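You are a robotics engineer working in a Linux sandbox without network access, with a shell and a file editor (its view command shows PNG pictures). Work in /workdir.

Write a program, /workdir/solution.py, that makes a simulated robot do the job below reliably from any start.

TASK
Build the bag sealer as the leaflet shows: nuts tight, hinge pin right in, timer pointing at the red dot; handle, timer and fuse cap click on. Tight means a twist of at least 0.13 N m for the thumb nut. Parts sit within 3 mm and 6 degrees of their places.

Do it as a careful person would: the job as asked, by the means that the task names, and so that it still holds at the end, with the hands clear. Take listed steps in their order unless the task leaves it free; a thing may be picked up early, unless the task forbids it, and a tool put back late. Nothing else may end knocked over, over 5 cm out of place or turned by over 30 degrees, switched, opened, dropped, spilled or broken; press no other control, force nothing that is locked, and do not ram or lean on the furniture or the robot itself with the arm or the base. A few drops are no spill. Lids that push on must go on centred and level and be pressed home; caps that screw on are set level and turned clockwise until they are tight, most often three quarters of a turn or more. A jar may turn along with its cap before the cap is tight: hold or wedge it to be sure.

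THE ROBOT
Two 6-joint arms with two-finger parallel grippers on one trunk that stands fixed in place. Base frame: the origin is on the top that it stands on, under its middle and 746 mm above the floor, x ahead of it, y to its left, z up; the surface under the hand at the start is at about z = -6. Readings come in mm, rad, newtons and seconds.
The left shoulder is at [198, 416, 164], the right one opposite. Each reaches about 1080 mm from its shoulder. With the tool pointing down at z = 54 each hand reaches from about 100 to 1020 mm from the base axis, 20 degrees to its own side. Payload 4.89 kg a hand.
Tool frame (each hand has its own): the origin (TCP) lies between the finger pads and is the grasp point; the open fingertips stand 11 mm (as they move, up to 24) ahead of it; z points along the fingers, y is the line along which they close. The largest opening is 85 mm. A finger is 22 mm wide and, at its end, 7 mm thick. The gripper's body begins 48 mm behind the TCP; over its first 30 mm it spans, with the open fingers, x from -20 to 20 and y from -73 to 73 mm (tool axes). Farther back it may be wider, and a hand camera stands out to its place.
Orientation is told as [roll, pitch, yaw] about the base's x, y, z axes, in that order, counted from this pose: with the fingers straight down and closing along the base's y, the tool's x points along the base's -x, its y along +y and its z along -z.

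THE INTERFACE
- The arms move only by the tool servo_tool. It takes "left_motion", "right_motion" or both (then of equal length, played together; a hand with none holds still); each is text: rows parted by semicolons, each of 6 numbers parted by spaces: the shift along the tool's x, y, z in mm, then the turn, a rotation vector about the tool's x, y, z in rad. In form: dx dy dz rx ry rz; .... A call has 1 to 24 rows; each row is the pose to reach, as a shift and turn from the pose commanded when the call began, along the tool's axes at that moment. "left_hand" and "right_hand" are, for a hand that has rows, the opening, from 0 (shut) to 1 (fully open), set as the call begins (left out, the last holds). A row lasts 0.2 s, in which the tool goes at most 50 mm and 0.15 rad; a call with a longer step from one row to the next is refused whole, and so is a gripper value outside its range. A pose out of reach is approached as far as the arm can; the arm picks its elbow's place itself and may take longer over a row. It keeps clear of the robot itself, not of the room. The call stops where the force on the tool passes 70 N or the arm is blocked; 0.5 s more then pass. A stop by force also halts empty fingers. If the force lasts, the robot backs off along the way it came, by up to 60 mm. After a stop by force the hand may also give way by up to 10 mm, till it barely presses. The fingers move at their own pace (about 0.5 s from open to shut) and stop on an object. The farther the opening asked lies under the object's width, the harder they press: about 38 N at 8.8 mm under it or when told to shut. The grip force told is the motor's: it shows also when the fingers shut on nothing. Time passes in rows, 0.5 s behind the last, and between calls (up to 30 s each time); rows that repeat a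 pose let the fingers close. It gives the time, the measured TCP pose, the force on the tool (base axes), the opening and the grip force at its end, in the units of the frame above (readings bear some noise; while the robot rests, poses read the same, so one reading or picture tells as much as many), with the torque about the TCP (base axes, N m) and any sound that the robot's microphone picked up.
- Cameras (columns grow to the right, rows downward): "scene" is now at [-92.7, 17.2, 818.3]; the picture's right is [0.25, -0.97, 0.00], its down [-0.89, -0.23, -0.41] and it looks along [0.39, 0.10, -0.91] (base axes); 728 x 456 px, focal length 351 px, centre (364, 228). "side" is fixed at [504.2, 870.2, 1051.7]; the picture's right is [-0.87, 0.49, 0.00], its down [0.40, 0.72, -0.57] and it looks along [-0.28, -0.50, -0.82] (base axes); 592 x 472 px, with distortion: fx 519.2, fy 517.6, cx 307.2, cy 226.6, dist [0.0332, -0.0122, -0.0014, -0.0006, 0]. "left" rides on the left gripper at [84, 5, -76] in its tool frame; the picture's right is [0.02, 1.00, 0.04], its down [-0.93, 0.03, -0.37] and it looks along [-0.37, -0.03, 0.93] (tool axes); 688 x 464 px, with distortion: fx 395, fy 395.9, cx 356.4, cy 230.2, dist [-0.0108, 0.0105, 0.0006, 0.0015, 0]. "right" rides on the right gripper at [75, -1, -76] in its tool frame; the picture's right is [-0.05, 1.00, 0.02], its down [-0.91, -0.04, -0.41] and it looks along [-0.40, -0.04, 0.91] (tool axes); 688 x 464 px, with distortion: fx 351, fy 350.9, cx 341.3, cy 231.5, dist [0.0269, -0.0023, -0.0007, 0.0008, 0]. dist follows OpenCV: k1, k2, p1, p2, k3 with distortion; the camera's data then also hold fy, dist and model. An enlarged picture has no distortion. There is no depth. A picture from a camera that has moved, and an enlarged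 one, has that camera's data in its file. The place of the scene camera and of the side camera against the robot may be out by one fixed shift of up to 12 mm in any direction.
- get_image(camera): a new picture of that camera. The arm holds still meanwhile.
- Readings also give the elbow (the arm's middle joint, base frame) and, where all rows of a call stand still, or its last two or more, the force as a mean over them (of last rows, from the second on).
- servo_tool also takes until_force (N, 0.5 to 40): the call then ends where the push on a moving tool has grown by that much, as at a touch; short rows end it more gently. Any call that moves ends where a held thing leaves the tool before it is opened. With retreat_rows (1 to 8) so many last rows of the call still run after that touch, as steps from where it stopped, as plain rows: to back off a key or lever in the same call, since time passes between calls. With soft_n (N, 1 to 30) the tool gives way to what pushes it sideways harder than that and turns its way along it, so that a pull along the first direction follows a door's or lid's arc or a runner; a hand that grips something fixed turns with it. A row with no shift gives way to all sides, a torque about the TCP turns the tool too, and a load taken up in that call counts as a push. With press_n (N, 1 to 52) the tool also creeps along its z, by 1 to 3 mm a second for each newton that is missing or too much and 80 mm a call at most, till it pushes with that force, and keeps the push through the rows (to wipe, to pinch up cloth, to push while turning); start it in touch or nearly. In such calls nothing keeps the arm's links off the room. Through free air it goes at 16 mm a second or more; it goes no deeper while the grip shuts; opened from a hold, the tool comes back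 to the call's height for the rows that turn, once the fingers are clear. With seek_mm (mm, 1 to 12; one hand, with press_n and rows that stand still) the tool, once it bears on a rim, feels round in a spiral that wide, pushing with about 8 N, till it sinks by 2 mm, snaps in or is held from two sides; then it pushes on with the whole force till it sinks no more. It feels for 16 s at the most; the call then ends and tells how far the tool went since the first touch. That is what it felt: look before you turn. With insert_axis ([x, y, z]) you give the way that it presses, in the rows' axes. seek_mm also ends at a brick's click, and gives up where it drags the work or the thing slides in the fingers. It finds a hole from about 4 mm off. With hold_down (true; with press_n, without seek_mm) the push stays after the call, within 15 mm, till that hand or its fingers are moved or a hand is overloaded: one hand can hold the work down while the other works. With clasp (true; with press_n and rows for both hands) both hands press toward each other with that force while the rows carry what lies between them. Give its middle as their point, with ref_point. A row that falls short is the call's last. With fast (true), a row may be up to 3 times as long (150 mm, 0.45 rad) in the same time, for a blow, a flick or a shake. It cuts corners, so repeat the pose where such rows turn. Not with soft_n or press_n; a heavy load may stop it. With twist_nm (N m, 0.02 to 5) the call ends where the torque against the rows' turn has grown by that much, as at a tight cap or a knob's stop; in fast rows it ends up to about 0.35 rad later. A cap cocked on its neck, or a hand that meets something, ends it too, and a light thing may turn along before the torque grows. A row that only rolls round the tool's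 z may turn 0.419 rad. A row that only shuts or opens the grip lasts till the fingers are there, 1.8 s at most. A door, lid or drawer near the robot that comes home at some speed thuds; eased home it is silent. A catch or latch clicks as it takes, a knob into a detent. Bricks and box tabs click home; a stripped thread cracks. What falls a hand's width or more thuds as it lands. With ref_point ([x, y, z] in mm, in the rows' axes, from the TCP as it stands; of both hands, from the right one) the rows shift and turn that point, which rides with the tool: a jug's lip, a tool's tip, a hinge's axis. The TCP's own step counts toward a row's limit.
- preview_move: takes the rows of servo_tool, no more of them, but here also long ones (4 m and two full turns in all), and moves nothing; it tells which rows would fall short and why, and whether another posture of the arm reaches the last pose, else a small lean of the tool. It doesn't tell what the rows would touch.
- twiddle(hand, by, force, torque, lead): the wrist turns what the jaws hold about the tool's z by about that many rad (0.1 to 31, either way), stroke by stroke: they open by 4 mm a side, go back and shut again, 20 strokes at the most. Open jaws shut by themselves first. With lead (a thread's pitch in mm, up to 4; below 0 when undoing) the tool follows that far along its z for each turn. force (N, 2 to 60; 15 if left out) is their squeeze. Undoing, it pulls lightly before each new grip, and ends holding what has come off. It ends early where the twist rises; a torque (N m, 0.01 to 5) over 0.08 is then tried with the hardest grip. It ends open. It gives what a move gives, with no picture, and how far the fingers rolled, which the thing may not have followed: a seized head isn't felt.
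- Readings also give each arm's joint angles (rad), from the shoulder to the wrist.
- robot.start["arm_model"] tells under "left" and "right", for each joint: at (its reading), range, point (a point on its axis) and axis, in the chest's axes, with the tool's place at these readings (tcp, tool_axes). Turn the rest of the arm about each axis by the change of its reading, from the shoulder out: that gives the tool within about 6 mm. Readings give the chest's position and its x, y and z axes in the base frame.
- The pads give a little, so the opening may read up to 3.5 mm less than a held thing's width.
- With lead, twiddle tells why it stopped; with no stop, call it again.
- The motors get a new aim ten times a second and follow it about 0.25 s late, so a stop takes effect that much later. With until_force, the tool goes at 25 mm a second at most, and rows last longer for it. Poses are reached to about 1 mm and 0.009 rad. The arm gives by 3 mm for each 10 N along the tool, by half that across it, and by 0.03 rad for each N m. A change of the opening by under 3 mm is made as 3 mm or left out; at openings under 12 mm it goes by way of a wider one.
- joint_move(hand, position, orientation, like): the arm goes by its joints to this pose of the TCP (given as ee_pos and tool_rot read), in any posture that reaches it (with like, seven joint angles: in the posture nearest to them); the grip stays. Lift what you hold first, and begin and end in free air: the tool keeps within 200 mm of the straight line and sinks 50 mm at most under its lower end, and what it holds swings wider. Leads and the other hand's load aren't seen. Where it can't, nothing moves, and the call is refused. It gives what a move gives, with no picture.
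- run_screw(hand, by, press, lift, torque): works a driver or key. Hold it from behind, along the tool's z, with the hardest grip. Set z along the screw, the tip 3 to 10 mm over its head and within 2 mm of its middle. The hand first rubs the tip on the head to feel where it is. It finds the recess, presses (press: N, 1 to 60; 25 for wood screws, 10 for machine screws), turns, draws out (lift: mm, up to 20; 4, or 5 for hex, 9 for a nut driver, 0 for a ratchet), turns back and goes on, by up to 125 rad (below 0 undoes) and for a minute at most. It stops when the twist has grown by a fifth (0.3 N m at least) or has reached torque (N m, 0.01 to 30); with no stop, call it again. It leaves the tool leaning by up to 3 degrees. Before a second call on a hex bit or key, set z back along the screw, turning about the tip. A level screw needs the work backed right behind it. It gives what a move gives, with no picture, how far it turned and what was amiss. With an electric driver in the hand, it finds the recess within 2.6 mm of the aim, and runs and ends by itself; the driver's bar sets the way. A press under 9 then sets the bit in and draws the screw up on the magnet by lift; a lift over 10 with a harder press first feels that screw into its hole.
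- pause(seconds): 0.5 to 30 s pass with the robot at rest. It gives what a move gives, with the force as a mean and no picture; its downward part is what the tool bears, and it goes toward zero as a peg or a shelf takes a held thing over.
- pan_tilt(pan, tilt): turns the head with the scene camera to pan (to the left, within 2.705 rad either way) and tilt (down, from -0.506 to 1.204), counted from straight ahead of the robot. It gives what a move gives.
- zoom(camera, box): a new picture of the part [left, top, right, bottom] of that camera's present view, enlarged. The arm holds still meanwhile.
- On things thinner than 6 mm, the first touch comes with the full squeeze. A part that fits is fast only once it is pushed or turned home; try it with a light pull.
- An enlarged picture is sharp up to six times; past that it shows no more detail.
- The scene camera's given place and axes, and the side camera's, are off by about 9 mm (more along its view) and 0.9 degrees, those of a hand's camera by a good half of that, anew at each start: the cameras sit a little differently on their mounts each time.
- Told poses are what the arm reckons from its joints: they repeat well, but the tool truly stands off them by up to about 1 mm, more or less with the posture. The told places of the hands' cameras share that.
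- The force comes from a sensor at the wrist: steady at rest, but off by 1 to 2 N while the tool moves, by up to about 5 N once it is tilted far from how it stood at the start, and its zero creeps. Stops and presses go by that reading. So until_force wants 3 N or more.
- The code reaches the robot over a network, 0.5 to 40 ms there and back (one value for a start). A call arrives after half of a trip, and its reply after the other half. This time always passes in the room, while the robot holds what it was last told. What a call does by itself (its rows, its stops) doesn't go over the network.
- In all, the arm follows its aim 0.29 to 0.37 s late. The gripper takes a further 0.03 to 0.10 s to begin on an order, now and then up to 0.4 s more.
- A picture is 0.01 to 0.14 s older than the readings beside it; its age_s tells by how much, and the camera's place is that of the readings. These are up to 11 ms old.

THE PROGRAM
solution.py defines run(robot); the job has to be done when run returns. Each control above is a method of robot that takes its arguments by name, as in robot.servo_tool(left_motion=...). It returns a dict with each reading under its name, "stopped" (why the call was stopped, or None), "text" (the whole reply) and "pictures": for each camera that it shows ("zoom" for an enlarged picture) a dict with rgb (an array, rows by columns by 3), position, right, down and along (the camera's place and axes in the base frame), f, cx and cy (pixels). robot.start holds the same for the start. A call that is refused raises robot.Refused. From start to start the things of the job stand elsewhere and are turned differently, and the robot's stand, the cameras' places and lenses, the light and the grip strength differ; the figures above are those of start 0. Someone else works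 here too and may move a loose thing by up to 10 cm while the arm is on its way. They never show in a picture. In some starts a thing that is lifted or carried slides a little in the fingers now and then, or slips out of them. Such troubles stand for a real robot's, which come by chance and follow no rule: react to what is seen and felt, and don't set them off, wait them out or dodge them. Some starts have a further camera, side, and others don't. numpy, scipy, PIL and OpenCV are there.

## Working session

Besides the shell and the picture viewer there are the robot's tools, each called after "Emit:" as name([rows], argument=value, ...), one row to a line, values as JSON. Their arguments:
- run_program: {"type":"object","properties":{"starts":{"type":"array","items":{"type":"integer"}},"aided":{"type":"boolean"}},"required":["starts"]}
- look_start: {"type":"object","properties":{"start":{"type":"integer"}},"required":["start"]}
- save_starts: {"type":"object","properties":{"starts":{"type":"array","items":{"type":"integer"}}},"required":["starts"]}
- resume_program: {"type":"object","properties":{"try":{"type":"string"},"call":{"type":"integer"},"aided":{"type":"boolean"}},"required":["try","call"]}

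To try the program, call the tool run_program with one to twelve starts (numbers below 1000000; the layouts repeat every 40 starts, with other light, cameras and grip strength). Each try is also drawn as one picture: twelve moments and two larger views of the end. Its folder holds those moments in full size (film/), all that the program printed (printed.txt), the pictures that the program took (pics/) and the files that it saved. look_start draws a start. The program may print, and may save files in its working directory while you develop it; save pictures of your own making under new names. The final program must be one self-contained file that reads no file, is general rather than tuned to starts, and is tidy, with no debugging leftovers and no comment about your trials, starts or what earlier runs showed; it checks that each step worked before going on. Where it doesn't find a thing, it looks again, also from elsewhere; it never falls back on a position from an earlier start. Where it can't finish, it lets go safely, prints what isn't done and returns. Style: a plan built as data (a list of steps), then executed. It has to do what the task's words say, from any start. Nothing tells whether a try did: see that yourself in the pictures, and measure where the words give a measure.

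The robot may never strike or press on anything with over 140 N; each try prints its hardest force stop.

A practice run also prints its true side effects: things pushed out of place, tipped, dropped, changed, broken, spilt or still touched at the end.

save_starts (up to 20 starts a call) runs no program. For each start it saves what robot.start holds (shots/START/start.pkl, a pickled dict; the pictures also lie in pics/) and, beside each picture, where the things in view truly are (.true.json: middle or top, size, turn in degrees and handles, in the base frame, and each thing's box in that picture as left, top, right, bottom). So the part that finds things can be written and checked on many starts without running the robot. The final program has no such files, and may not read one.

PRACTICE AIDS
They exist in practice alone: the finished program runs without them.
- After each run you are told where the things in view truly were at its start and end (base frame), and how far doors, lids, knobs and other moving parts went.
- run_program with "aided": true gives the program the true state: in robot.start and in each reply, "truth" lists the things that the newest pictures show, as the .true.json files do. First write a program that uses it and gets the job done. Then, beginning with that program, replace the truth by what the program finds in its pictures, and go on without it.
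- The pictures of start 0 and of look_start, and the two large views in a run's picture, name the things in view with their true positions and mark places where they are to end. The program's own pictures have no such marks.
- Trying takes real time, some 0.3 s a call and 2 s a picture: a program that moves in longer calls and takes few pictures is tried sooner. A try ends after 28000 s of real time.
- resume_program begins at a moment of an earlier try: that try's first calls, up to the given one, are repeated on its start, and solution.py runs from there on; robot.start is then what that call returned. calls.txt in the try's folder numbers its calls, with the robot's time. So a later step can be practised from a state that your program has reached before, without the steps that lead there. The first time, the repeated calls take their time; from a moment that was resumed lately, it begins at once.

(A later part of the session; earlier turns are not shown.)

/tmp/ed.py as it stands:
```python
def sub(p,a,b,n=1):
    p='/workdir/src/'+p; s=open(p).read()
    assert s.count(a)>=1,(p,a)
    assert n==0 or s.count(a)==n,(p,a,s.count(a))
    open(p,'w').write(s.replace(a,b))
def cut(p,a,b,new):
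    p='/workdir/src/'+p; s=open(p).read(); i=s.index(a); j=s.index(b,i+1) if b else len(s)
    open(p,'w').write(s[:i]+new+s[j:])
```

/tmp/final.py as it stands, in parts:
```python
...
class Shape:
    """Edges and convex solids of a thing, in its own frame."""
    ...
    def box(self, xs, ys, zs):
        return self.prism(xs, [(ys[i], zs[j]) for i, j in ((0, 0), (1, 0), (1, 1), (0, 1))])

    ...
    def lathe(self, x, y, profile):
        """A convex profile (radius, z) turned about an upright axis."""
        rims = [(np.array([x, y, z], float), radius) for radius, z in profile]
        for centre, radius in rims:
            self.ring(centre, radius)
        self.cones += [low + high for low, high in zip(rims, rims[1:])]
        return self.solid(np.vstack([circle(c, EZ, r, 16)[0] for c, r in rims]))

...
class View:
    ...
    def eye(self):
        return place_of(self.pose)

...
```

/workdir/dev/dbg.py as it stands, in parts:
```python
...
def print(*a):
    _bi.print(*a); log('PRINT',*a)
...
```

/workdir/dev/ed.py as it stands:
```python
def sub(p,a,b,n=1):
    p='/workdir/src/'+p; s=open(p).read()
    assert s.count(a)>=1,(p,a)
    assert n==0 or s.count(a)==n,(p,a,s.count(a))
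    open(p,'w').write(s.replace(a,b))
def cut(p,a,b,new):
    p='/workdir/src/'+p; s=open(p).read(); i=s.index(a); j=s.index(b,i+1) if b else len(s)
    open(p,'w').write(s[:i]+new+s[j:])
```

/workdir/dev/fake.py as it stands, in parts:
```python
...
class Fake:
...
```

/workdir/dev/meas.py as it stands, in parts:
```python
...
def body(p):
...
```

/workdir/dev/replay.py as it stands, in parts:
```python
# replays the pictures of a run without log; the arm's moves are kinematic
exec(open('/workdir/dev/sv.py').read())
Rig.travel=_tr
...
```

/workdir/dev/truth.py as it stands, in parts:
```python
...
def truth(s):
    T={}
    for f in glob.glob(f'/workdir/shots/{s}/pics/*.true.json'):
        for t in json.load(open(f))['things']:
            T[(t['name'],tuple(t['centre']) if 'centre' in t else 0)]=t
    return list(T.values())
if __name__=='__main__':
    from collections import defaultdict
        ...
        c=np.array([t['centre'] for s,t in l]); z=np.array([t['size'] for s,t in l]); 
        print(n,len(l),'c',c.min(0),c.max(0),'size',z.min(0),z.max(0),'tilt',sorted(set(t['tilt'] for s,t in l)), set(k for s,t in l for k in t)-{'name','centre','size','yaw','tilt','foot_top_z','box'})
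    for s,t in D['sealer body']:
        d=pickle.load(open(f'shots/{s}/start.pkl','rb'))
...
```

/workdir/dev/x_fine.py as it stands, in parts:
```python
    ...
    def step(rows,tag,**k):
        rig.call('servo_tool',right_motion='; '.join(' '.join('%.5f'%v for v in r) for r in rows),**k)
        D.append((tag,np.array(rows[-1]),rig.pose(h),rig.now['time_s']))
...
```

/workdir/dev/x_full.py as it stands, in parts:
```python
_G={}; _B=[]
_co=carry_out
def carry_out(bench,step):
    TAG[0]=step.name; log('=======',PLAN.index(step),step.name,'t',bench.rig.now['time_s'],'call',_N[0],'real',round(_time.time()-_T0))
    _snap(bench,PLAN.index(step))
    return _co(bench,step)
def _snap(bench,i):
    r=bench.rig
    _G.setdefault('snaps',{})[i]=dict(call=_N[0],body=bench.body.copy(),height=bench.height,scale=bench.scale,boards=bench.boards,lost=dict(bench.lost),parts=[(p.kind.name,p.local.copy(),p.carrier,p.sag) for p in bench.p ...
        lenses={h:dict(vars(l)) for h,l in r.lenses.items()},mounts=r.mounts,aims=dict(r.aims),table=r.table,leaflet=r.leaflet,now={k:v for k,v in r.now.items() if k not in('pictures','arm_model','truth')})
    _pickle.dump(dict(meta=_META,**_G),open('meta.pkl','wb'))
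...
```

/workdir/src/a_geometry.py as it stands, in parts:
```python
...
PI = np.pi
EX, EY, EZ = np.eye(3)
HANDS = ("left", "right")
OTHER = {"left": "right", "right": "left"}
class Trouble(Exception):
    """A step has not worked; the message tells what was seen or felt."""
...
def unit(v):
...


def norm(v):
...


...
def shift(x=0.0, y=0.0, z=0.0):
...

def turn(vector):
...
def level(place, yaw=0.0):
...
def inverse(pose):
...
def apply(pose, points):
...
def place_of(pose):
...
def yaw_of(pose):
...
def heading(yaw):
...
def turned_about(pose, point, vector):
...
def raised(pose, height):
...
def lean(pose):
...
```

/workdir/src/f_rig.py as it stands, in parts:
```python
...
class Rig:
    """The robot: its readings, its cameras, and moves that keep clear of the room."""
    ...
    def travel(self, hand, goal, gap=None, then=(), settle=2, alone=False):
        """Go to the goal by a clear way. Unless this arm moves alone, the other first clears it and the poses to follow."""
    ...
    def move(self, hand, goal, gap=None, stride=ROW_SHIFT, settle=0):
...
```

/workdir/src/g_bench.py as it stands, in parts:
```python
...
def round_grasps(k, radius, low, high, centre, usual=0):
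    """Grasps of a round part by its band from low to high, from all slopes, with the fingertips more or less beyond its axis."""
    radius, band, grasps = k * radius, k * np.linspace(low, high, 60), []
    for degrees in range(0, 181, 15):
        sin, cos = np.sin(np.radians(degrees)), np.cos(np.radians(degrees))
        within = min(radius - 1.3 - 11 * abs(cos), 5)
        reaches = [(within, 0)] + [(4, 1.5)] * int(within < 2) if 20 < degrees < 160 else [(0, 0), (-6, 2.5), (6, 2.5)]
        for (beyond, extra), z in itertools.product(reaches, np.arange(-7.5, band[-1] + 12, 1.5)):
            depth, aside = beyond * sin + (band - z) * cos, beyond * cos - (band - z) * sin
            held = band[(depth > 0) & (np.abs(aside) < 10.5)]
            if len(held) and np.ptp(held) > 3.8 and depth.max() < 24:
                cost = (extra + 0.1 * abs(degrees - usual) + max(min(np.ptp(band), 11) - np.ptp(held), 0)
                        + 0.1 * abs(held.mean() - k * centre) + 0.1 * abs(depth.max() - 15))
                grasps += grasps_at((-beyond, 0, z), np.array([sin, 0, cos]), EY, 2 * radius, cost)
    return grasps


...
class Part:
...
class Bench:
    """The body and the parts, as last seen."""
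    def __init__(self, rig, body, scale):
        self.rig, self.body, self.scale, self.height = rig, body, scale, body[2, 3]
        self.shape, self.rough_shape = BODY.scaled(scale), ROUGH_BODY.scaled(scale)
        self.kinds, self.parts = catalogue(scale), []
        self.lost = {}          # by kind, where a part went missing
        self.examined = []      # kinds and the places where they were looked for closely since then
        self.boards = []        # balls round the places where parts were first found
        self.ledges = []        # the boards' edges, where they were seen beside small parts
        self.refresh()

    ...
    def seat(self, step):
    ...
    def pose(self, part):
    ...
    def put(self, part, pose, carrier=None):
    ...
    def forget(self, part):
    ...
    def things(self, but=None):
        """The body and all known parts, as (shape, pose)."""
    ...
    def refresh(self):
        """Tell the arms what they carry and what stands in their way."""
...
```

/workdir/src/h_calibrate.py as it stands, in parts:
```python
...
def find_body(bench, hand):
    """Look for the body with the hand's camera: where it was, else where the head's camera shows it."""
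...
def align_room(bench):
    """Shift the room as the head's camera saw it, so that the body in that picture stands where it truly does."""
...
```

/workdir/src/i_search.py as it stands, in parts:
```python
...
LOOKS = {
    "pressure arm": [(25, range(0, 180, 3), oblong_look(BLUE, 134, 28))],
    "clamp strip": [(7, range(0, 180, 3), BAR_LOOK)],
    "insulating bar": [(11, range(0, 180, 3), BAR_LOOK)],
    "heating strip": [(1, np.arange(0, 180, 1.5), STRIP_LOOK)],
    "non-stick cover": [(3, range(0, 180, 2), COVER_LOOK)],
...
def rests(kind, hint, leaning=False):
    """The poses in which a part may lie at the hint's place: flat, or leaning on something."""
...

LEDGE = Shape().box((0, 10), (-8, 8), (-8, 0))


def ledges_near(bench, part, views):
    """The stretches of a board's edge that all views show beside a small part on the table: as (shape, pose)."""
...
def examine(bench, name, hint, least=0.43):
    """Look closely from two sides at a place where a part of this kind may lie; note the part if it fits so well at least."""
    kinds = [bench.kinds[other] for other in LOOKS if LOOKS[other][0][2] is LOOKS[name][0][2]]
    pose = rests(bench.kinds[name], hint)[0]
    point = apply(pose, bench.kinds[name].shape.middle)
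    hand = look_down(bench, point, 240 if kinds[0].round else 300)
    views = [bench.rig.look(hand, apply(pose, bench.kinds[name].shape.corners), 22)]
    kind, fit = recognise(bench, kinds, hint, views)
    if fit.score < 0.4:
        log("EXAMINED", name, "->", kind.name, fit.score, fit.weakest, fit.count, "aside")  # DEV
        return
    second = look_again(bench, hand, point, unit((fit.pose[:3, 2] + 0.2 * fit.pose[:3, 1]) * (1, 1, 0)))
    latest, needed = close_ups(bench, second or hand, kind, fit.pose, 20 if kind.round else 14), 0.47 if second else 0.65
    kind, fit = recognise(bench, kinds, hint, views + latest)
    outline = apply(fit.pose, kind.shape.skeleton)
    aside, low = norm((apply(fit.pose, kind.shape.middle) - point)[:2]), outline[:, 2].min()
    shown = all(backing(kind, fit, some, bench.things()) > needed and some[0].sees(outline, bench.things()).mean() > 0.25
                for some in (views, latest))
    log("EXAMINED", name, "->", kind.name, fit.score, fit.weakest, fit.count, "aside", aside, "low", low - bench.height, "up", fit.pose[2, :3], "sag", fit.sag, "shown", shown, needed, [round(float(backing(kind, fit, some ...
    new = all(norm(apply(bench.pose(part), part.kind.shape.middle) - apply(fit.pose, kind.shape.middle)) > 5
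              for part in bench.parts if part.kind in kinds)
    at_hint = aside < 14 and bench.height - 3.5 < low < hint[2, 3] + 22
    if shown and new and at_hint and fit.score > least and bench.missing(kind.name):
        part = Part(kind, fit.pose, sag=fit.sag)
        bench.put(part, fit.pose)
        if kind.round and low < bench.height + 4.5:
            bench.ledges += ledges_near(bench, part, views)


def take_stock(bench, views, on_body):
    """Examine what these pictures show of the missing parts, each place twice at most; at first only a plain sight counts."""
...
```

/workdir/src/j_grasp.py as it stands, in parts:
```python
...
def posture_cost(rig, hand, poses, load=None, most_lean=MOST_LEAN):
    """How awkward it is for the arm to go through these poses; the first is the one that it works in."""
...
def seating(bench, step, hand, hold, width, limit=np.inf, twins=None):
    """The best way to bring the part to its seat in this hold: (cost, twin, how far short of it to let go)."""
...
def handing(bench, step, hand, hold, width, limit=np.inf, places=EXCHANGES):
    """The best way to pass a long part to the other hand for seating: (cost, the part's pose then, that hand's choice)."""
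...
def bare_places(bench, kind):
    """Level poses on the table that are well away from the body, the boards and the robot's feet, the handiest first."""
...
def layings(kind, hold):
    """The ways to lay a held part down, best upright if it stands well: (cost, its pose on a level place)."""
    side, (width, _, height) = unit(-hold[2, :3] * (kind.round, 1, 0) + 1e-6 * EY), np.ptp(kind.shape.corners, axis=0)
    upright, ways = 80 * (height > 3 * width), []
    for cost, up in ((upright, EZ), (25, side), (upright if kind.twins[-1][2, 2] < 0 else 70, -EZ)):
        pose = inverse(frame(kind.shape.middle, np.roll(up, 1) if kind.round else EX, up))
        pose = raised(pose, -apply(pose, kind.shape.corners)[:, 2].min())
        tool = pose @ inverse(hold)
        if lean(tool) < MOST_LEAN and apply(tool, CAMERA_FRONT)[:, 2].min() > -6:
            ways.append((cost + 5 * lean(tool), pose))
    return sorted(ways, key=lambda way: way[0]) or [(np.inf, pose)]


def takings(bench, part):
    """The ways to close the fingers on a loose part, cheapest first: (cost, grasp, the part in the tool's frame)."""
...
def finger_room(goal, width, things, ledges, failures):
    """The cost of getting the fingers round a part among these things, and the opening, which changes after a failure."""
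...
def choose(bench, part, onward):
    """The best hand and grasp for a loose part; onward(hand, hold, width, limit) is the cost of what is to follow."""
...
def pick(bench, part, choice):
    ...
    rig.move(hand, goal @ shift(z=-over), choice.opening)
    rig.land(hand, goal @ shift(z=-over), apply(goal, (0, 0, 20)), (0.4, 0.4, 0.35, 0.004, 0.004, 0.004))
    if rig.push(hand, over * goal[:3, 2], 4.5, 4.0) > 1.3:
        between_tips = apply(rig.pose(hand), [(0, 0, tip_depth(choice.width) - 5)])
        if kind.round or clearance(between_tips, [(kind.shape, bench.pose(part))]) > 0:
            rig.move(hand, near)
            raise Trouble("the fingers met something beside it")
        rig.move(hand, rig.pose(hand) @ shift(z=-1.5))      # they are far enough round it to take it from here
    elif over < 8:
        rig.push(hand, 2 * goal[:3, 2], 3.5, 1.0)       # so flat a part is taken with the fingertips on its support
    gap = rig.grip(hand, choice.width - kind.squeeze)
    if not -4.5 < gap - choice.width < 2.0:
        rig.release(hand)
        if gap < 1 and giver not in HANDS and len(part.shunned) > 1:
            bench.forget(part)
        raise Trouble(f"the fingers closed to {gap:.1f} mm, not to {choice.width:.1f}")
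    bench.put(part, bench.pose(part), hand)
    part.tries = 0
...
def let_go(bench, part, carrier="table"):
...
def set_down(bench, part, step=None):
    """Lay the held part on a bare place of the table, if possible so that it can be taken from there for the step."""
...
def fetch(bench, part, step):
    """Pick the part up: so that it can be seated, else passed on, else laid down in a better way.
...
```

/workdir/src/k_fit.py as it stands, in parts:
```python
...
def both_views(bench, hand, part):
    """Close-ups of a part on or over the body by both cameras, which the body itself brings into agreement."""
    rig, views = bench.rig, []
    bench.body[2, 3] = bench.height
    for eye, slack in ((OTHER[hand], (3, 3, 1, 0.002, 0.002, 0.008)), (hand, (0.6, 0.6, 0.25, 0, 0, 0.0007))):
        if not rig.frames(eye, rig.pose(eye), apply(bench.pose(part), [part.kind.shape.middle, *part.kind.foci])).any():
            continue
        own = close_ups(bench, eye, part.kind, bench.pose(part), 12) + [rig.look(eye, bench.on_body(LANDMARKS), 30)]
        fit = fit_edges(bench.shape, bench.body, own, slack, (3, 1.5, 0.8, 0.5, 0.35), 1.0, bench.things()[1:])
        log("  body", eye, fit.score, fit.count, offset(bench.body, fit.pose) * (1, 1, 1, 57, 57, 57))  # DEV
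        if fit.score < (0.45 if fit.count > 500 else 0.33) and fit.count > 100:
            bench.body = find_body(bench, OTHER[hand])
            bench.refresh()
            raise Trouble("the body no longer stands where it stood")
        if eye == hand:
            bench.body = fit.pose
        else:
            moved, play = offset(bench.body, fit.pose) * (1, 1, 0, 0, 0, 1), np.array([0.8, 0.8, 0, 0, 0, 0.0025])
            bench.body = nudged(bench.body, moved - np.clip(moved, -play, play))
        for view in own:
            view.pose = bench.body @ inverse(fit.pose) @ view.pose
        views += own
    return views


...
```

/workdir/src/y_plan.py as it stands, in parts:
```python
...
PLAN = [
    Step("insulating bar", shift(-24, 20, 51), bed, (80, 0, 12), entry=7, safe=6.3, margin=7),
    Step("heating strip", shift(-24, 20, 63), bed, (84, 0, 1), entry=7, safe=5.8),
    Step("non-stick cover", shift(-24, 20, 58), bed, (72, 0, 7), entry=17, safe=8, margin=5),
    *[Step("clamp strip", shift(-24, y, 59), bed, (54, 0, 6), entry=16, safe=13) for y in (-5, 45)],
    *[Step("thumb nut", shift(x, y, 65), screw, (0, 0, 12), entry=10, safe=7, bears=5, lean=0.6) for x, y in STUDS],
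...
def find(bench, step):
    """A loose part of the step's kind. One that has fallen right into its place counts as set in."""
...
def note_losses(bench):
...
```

```bash
cd /workdir; cat dev/truth.py; cat > dev/t76.py <<'E'
exec(open('/workdir/dev/sv.py').read())
def world(s,upto):
    r=Fake(s); rig=Rig(r); T=truth(s); b=[t for t in T if t['name']=='sealer body'][0]
    bench=Bench(rig,level((*b['centre'][:2],b['foot_top_z'][0]),np.radians(b['yaw'])),b['size'][0]/300)
    align_room(bench); rig.table[2,3]=bench.height
    for st in PLAN[:upto]: bench.put(Part(bench.kinds[st.name],None),bench.seat(st),'body')
    bench.boards.append(np.array([(*t['centre'],max(t['size'][:2])/2) for t in T if t['name'] in LOOKS]))
    return r,rig,bench
def lying(bench,kind,xy,yaw):
    p=turn(PI/2*EY)@shift(*-kind.shape.middle); p=raised(p,-apply(p,kind.shape.corners)[:,2].min())
    return level((*xy,bench.height),yaw)@p
if __name__=='__main__':
    r,rig,bench=world(575,9); st=PLAN[9]; kind=bench.kinds[st.name]
    for yaw in (60,0,120):
        part=Part(kind,None); bench.put(part,lying(bench,kind,(134,-154),np.radians(yaw)),'table')
        c=choose(bench,part,partial(seating,bench,st)); print(yaw,c.cost,c.hand,c.width)
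        if c.hand:
            print(' pick lean',lean(bench.pose(part)@inverse(c.hold)),'ends in tool',apply(c.hold,[(0,0,0),(0,0,30.7)]))
            for g in (c.width,4,5,5.4,6.6): 
                w=seating(bench,st,c.hand,c.hold,g); print('  gap',g,w[0],w[2])
            for d in np.vstack([np.eye(3),-np.eye(3)]):
                w=seating(bench,st,c.hand,shift(*d)@c.hold,c.width); print('  d',d,w[0],w[2])
        else:
            c=choose(bench,part,lambda hand,hold,*_:layings(kind,hold)[0]); print('  relay',c.cost,c.hand,lean(bench.pose(part)@inverse(c.hold)),apply(c.hold,[(0,0,0),(0,0,30.7)]))
        bench.forget(part)
E
python3 dev/t76.py
```

```text
import json,glob,pickle,numpy as np
def truth(s):
    T={}
    for f in glob.glob(f'/workdir/shots/{s}/pics/*.true.json'):
        for t in json.load(open(f))['things']:
            T[(t['name'],tuple(t['centre']) if 'centre' in t else 0)]=t
    return list(T.values())
if __name__=='__main__':
    from collections import defaultdict
    D=defaultdict(list)
    for s in range(40):
        for t in truth(s): D[t['name']].append((s,t))
    for n,l in D.items():
        c=np.array([t['centre'] for s,t in l]); z=np.array([t['size'] for s,t in l]); 
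        print(n,len(l),'c',c.min(0),c.max(0),'size',z.min(0),z.max(0),'tilt',sorted(set(t['tilt'] for s,t in l)), set(k for s,t in l for k in t)-{'name','centre','size','yaw','tilt','foot_top_z','box'})
    for s,t in D['sealer body']:
        d=pickle.load(open(f'shots/{s}/start.pkl','rb'))
        print(s,t['centre'],t['size'],t['yaw'],t['foot_top_z'],d['left_ee_pos'],d['right_ee_pos'],[round(d['pictures'][k]['f']) for k in ('scene','left','right')],d['pictures']['left']['rgb'].shape[:2], d['chest position'])
60 500.0 None 0.0
  relay 41.379137969334 right 0.0 [[21.    0.   22.59]
 [-9.7   0.   22.59]]
0 500.0 None 0.0
  relay 42.34229582532093 right 0.0 [[ 15.     0.    22.59]
 [-15.7    0.    22.59]]
120 500.0 None 0.0
  relay 42.813523640754234 right 0.0 [[ 15.     0.    22.59]
 [-15.7    0.    22.59]]
```

```bash
cd /workdir; grep -l "ceramic fuse: it has slipped" runs/*/printed.txt | while read f; do echo $f $(grep -c "ceramic fuse" $f) $(tail -1 $f | cut -c1-50); done; cat runs/0[23]*/printed.txt | grep "slipped out" | sort | uniq -c | sort -rn; nproc; cat > dev/t77.py <<'E'
__name__='x'; exec(open('/workdir/dev/t76.py').read()); __name__='__main__'
from multiprocessing import Pool
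def one(s):
    r,rig,bench=world(s,9); st=PLAN[9]; kind=bench.kinds[st.name]; out=[]
    for place in bare_places(bench,kind)[:60:15]:
        part=Part(kind,None); bench.put(part,lying(bench,kind,place_of(place)[:2],yaw_of(place)),'table')
        c=choose(bench,part,partial(seating,bench,st)); out.append(round(c.cost))
        sl=sorted({round(np.degrees(lean(bench.pose(part)@inverse(h)))) for _,g,h in takings(bench,part)})
        bench.forget(part)
    return s,round(bench.scale,3),out,sl
with Pool(4) as p:
    for x in p.imap(one,range(40)): print(*x)
E
time python3 dev/t77.py
```

```text
runs/013_start11/printed.txt 1 The bag sealer is built.
runs/013_start28/printed.txt 1 The bag sealer is built.
runs/036_start575/printed.txt 4 Not done: ceramic fuse, fuse cap, timer knob, pres
      9 pressure arm: it has slipped out of the fingers
      5 thumb nut: it has slipped out of the fingers
      4 timer knob: it has slipped out of the fingers
      4 clamp strip: it has slipped out of the fingers
      2 insulating bar: it has slipped out of the fingers
      2 hinge pin: it has slipped out of the fingers
      2 heating strip: it has slipped out of the fingers
      2 fuse cap: it has slipped out of the fingers
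      2 ceramic fuse: it has slipped out of the fingers
2
0 0.943 [500, 500, 500, 500] [0, 15]
1 0.99 [500, 500, 500, 500] [0, 15]
2 0.967 [500, 500, 500, 500] [0, 15]
3 0.953 [500, 500, 500, 500] [0, 15]
4 0.937 [500, 500, 500, 500] [0, 15]
5 0.963 [500, 500, 500, 500] [0, 15]
6 0.987 [500, 500, 500, 500] [0, 15]
7 0.94 [500, 500, 500, 500] [0, 15]
8 0.99 [500, 500, 500, 500] [0, 15]
9 0.997 [500, 500, 500, 500] [0, 15]
10 0.977 [500, 500, 500, 500] [0, 15]
11 0.93 [500, 500, 500, 500] [0, 15]
12 0.93 [500, 500, 500, 500] [0, 15]
13 0.98 [500, 500, 500, 500] [0, 15]
14 0.977 [500, 500, 500, 500] [0, 15]
15 0.967 [500, 500, 500, 500] [0, 15]
16 0.94 [500, 500, 500, 500] [0, 15]
17 0.933 [500, 500, 500, 500] [0, 15]
18 0.96 [500, 500, 500, 500] [0, 15]
19 0.983 [500, 500, 500, 500] [0, 15]
20 0.933 [500, 500, 500, 500] [0, 15]
21 0.977 [500, 500, 500, 500] [0, 15]
22 0.967 [500, 500, 500, 500] [0, 15]
23 0.957 [500, 500, 500, 500] [0, 15]
24 0.94 [500, 500, 500, 500] [0, 15]
25 0.933 [500, 500, 500, 500] [0, 15]
26 0.963 [500, 500, 500, 500] [0, 15]
27 0.93 [500, 500, 500, 500] [0, 15]
28 0.933 [500, 500, 500, 500] [0, 15]
29 0.953 [500, 500, 500, 500] [0, 15]
30 0.947 [500, 500, 500, 500] [0, 15]
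31 0.943 [500, 500, 500, 500] [0, 15]
32 0.967 [500, 500, 500, 500] [0, 15]
33 0.993 [500, 500, 500, 500] [0, 15]
34 0.973 [500, 500, 500, 500] [0, 15]
35 0.96 [500, 500, 500, 500] [0, 15]
36 0.923 [500, 500, 500, 500] [0, 15]
37 0.973 [500, 500, 500, 500] [0, 15]
38 0.98 [500, 500, 500, 500] [0, 15]
39 0.95 [500, 500, 500, 500] [0, 15]
real	1m24.518s
user	2m39.347s
sys	0m3.914s
```

```bash
cd /workdir/dev; python3 - <<'E'
from ed import *
sub('g_bench.py','within = min(radius - 1.3 - 11 * abs(cos), 5)','within = min(radius - min(0.31 * radius, 1.3) - 11 * abs(cos), 5)')
sub('g_bench.py','np.ptp(held) > 3.8 and','np.ptp(held) > min(radius, 3.8) and')
sub('j_grasp.py','    elif over < 8:\n','    elif over < 8 or (kind.round and np.ptp(apply(bench.pose(part), kind.shape.corners)[:, 2]) < 8):\n')
E
cd ..; cat > dev/t78.py <<'E'
__name__='x'; exec(open('/workdir/dev/t76.py').read()); __name__='__main__'
from multiprocessing import Pool
def chain(bench,st,pose):
    kind=bench.kinds[st.name]; rig=bench.rig; out=''
    for n in range(5):
        part=Part(kind,None); bench.put(part,pose,'table')
        try:
            for tag,onward in (('S',partial(seating,bench,st)),('H',partial(handing,bench,st))):
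                c=choose(bench,part,onward)
                if c.hand: return out+tag+str(round(np.degrees(lean(pose@inverse(c.hold)))))
            c=choose(bench,part,lambda hand,hold,*_:layings(kind,hold)[0])
            if not c.hand: return out+'!none'
            out+='r'; bench.put(part,rig.pose(c.hand)@c.hold,c.hand); got=[]
            def tr(hand,goal,**k): got.append(k['then'][0]@c.hold); raise StopIteration
            rig.travel=tr
            try: set_down(bench,part,st)
            except StopIteration: pose=got[0]
            except Trouble: return out+'!noplace'
        finally: bench.forget(part)
    return out+'!loop'
def one(a):
    s,idx=a; res=[]
    for i in idx:
        r,rig,bench=world(s,i); st=PLAN[i]; kind=bench.kinds[st.name]; P=bare_places(bench,kind)
        n=3 if kind.round else len(rests(kind,P[0]))
        res.append(st.name.split()[-1]+':'+','.join(chain(bench,st,rests(kind,P[rig.dice.integers(len(P)//2)])[j]) for j in range(n)))
    return s,*res
S=eval(sys.argv[1]); I=eval(sys.argv[2])
with Pool(2) as p:
    for x in p.imap(one,[(s,I) for s in S]): print(*x,flush=True)
E
time python3 dev/t78.py "range(40)" "[9]" | tr '\n' ' '
```

```text
0 fuse:S15,S0,S30 1 fuse:S0,S0,S30 2 fuse:S15,S15,S30 3 fuse:S0,S0,S30 4 fuse:S0,S0,S30 5 fuse:S15,S15,S60 6 fuse:S0,S15,S30 7 fuse:S15,S15,rS60 8 fuse:S0,S0,S30 9 fuse:S30,S45,S30 10 fuse:S15,S15,S30 11 fuse:S0,S0,S30 12 fuse:S0,S15,S30 13 fuse:S15,S15,S30 14 fuse:S15,S15,S45 15 fuse:S0,S0,S45 16 fuse:S15,S15,S30 17 fuse:S15,S15,S30 18 fuse:S0,S0,S60 19 fuse:S0,S0,S30 20 fuse:S15,S30,S45 21 fuse:S15,S15,S45 22 fuse:S30,S30,S30 23 fuse:S0,S15,S45 24 fuse:S15,S15,S30 25 fuse:S15,S0,S30 26 fuse:S0,S15,S30 27 fuse:S0,S0,S30 28 fuse:S15,S15,S30 29 fuse:S15,S0,S45 30 fuse:S15,S45,S30 31 fuse:S15,S15,S30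 32 fuse:S0,S0,S30 33 fuse:S15,S0,S45 34 fuse:S0,S15,S30 35 fuse:S0,S0,S45 36 fuse:S15,S0,S30 37 fuse:S0,S0,S30 38 fuse:S0,S30,S45 39 fuse:S15,S15,S60 
real	8m27.316s
user	16m29.086s
sys	0m5.704s
```

```bash
cd /workdir; time timeout 560 python3 dev/t78.py "[0,3,9,15,22,27,31,36]" "[0,1,2,3,5,10,11,12,13,14]"
```

```text
0 bar:S0,H0,H0 strip:S0,H0,H0,H0 cover:S0 strip:S0,H0,H0 nut:S0,S30,rS0 cap:S0,rS30,rS60 knob:S0,rS60,S60 arm:S0,S0,H0,H0,rrrrr!loop,rrrrr!loop,H0,H0 pin:S60,rS0,S0 handle:S15,rS30,S30
3 bar:S0,H0,H0 strip:S0,H0,H0,H0 cover:S0 strip:S0,H0,H0 nut:S0,S0,S60 cap:S0,rS60,S60 knob:S15,rS60,rS0 arm:S0,S0,H0,H0,H0,H0,H0,H0 pin:S60,rS15,S0 handle:S15,rS30,S30
9 bar:S0,H0,H0 strip:S0,H0,H0,H0 cover:S0 strip:S0,H0,H0 nut:S15,S30,S60 cap:S30,rS45,S60 knob:S15,rS60,rS15 arm:S0,S0,H0,H0,H0,rH0,H0,H0 pin:S60,rS15,S0 handle:S30,rS33,S33
15 bar:S0,H0,H0 strip:!none,!none,H0,H0 cover:S0 strip:S0,H0,H0 nut:S0,S0,rS0 cap:S0,rS30,rS30 knob:S15,rS60,rS60 arm:S0,S0,H0,H0,rrrrr!loop,rrrrr!loop,H0,H0 pin:S60,rS0,S0 handle:S0,rS30,S45
22 bar:S17,H0,H0 strip:S0,H0,H0,H0 cover:S0 strip:S0,H0,H0 nut:S15,S30,rS60 cap:S30,rS30,rS30 knob:S15,rS60,S60 arm:S17,S17,H0,H0,rrrrr!loop,rrrrr!loop,H0,H0 pin:S30,rS15,S0 handle:S15,rS30,rS60
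27 bar:S0,H0,H0 strip:S0,H0,H0,H0 cover:S0 strip:S0,H0,H0 nut:S15,S0,rS0 cap:S15,rS45,S30 knob:S0,rS60,rS0 arm:S0,S0,H0,H0,rrrrr!loop,rrrrr!loop,H0,H0 pin:S60,rS0,S0 handle:S15,rS45,S45
real	9m20.014s
user	0m0.643s
sys	0m0.130s
```

```bash
cd /workdir; pkill -f t78.py; cat > dev/t79.py <<'E'
__name__='x'; exec(open('/workdir/dev/t76.py').read()); __name__='__main__'
r,rig,bench=world(15,1); st=PLAN[1]; kind=bench.kinds[st.name]; P=bare_places(bench,kind)
for j in range(2):
    pose=rests(kind,P[rig.dice.integers(len(P)//2)])[j]; part=Part(kind,None); bench.put(part,pose,'table'); print(place_of(pose),np.degrees(yaw_of(pose)),pose[2,:3])
    for c,g,h in takings(bench,part):
        goal=pose@inverse(h)
        print('  ',round(c),place_of(goal),[round(posture_cost(rig,hd,[goal,goal@shift(z=-55),raised(goal,90)]),1) for hd in HANDS],finger_room(goal,g.width,bench.things(but=part),[],0),layings(kind,h)[0][0])
    bench.forget(part)
r,rig,bench=world(0,12); st=PLAN[12]; kind=bench.kinds[st.name]; P=bare_places(bench,kind)
pose=rests(kind,P[3])[4]; part=Part(kind,None); bench.put(part,pose,'table'); print(bench.scale,pose[2,:3])
for c,g,h in takings(bench,part)[:6]:
    own=inverse(h); print(round(c),place_of(own),own[:3,0],own[:3,2],[ (round(q.pose[0,3]-own[0,3],1),q.pose[0,0]) for q in kind.grasps if q.pose[2,2]<-0.99 and abs(q.pose[0,3]-own[0,3])>40], [handing(bench,st,hd,h,g.width)[0] for hd in HANDS])
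for q in kind.grasps:
    if q.pose[2,2]<-0.99: print(place_of(q.pose),q.pose[0,0],[round(seating(bench,st,hd,inverse(q.pose),q.width)[0],1) for hd in HANDS])
E
time timeout 400 python3 dev/t79.py
```

```text
[ 200.7  -696.15   -6.29] -59.99999999999999 [0. 0. 1.]
   30 [ 147.53 -604.06   19.2 ] [inf, inf] (0, 22) 0.0
   30 [ 147.53 -604.06   19.2 ] [inf, inf] (0, 22) 0.0
   30 [ 253.86 -788.24   19.2 ] [inf, inf] (0, 22) 0.0
   30 [ 253.86 -788.24   19.2 ] [inf, inf] (0, 22) 0.0
[ 701.42 -556.46    0.49] 59.99999999999999 [0. 1. 0.]
   0 [ 650.42 -649.79   20.69] [inf, inf] (0, 13) 25.0
   0 [ 650.42 -649.79   20.69] [inf, inf] (0, 13) 25.0
   0 [ 756.75 -465.62   20.69] [inf, inf] (0, 13) 25.0
   0 [ 756.75 -465.62   20.69] [inf, inf] (0, 13) 25.0
0.9433333333333334 [ 0.  0. -1.]
9 [-30.83   0.    -0.18] [-1.  0.  0.] [0. 0. 1.] [(np.float64(42.0), np.float64(1.0)), (np.float64(42.0), np.float64(-1.0)), (np.float64(56.0), np.float64(1.0)), (np.float64(56.0), np.float64(-1.0))] [inf, inf]
9 [-30.83   0.    -0.18] [1. 0. 0.] [0. 0. 1.] [(np.float64(42.0), np.float64(1.0)), (np.float64(42.0), np.float64(-1.0)), (np.float64(56.0), np.float64(1.0)), (np.float64(56.0), np.float64(-1.0))] [inf, inf]
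9 [25.17  0.   -0.18] [-1.  0.  0.] [0. 0. 1.] [(np.float64(-42.0), np.float64(1.0)), (np.float64(-42.0), np.float64(-1.0)), (np.float64(-56.0), np.float64(1.0)), (np.float64(-56.0), np.float64(-1.0))] [inf, inf]
9 [25.17  0.   -0.18] [1. 0. 0.] [0. 0. 1.] [(np.float64(-42.0), np.float64(1.0)), (np.float64(-42.0), np.float64(-1.0)), (np.float64(-56.0), np.float64(1.0)), (np.float64(-56.0), np.float64(-1.0))] [inf, inf]
33 [-23.69   0.    -1.8 ] [-0.96  0.   -0.3 ] [-0.3   0.    0.96] [(np.float64(48.9), np.float64(1.0)), (np.float64(48.9), np.float64(-1.0))] [inf, inf]
33 [-23.69   0.    -1.8 ] [0.96 0.   0.3 ] [-0.3   0.    0.96] [(np.float64(48.9), np.float64(1.0)), (np.float64(48.9), np.float64(-1.0))] [inf, inf]
[-2.83  0.   36.18] 1.0 [np.float64(2.4), np.float64(7.8)]
[-2.83  0.   36.18] -1.0 [np.float64(1.4), np.float64(4.7)]
[-16.83   0.    36.18] 1.0 [np.float64(2.3), np.float64(8.3)]
[-16.83   0.    36.18] -1.0 [np.float64(1.4), np.float64(5.2)]
[11.17  0.   36.18] 1.0 [np.float64(2.5), np.float64(7.4)]
[11.17  0.   36.18] -1.0 [np.float64(1.4), np.float64(4.3)]
[-30.83   0.    36.18] 1.0 [np.float64(2.2), np.float64(8.7)]
[-30.83   0.    36.18] -1.0 [np.float64(1.5), np.float64(5.7)]
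[25.17  0.   36.18] 1.0 [np.float64(2.5), np.float64(7.0)]
[25.17  0.   36.18] -1.0 [np.float64(1.3), np.float64(3.9)]
real	0m6.133s
user	0m5.669s
sys	0m0.497s
```

```bash
cd /workdir/dev; grep -n "SUPPORTS =" ../src/*.py; python3 - <<'E'
from ed import *
sub('k_fit.py','''    rig, views = bench.rig, []
    bench.body[2, 3] = bench.height''','''    rig, views, confirmed = bench.rig, [], False
    bench.body[2, 3] = bench.height''')
sub('k_fit.py','''        if fit.score < (0.45 if fit.count > 500 else 0.33) and fit.count > 100:
            bench.body = find_body(bench, OTHER[hand])
            bench.refresh()
            raise Trouble("the body no longer stands where it stood")
''','''        if fit.count > 100 and fit.score < (0.45 if fit.count > 500 else 0.33) * 0.85 ** bench.alarms:
            if not confirmed:
                bench.alarms += 1
                bench.body = find_body(bench, OTHER[hand])
                bench.refresh()
                raise Trouble("the body does not show where it stood")
            fit.pose = bench.body       # the watching camera has the better view of it
        confirmed = fit.count > 300
''')
sub('g_bench.py','''        self.ledges = []        # the boards' edges, where they were seen beside small parts
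''','''        self.ledges = []        # the boards' edges and sockets, where they were seen beside small parts
        self.alarms = 0         # how often the body had to be looked for anew; each time less is asked of its fit
''')
sub('j_grasp.py','''    upright, ways = 80 * (height > 3 * width), []
    for cost, up in ((upright, EZ), (25, side), (upright if kind.twins[-1][2, 2] < 0 else 70, -EZ)):
''','''    upright, ways = 80 * (height > 3 * width), []
    tipping = [] if kind.round else [(50, unit(side - 0.84 * EZ))]      # let go so, it tips from its back onto its side
    for cost, up in ((upright, EZ), (25, side), (upright if kind.twins[-1][2, 2] < 0 else 70, -EZ), *tipping):
''')
sub('i_search.py','''LEDGE = Shape().box((0, 10), (-8, 8), (-8, 0))
''','''LEDGE, SOCKET = Shape().box((0, 10), (-8, 8), (-8, 0)), Shape().lathe(0, 0, [(7.5, 0), (7.5, 9)])
''')
sub('i_search.py','''            bench.ledges += ledges_near(bench, part, views)
''','''            bench.ledges += ledges_near(bench, part, views)
        elif kind.name == "ceramic fuse" and fit.pose[2, 2] > 0.9 and kind.name not in bench.lost:
            bench.ledges.append((SOCKET, fit.pose))
''')
E
grep -n "def frame" -A6 ../src/a_geometry.py
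cat > x_fuse.py <<'E'

_co2=carry_out
def carry_out(bench,step):
    rig=bench.rig
    if min(norm(place_of(bench.body)[:2]-p) for p in((327,-158),(323,-26)))<4: return _co2(bench,step)
    if step.name=='fuse cap': _co2(bench,step); return False
    if step.name!='ceramic fuse': return True
    part=None
    for _ in range(3):
        try:
            part=find(bench,step); home=bench.pose(part); fetch(bench,part,step); hand=part.carrier
            n=int(abs(bench.body[0,3]*10))%2
            at=place_of(home)+18*heading(rig.dice.uniform(0,7))+22*EZ if n else place_of(bare_places(bench,part.kind)[0])+22*EZ
            T=shift(*at-place_of(bench.pose(part)))@rig.pose(hand); T=turned_about(T,at,0.35*T[:3,1])
            rig.travel(hand,raised(T,35),then=[T]); rig.move(hand,T,stride=8,settle=2); let_go(bench,part); bench.forget(part); print('LAID',step.name,n); break
        except Trouble as e:
            print('lay failed',e); note_losses(bench)
            if part and part.carrier in HANDS and part in bench.parts: let_go(bench,part); bench.forget(part); break
    return _co2(bench,step)
E
cd ..; timeout 280 python3 dev/t78.py "[0,15]" "[12,9]"; cd dev; ./mk.sh x_full.py x_fuse.py
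```

```text
../src/i_search.py:6:SUPPORTS = (0, 8, 16)       # the table, a board on it, the rails on a board
60:def frame(place, x_axis, z_axis):
61-    """The pose with this z axis whose x axis is as near to x_axis as can be."""
62-    z = unit(z_axis)
63-    y = unit(np.cross(z, x_axis))
64-    pose = shift(*place)
65-    pose[:3, :3] = np.c_[np.cross(y, z), y, z]
66-    return pose
0 arm:S0,S0,H0,H0,r!none,r!none,H0,H0 fuse:S15,S0,S30
15 arm:S0,S0,H0,H0,r!none,r!none,H0,H0 fuse:S0,S0,S45
```

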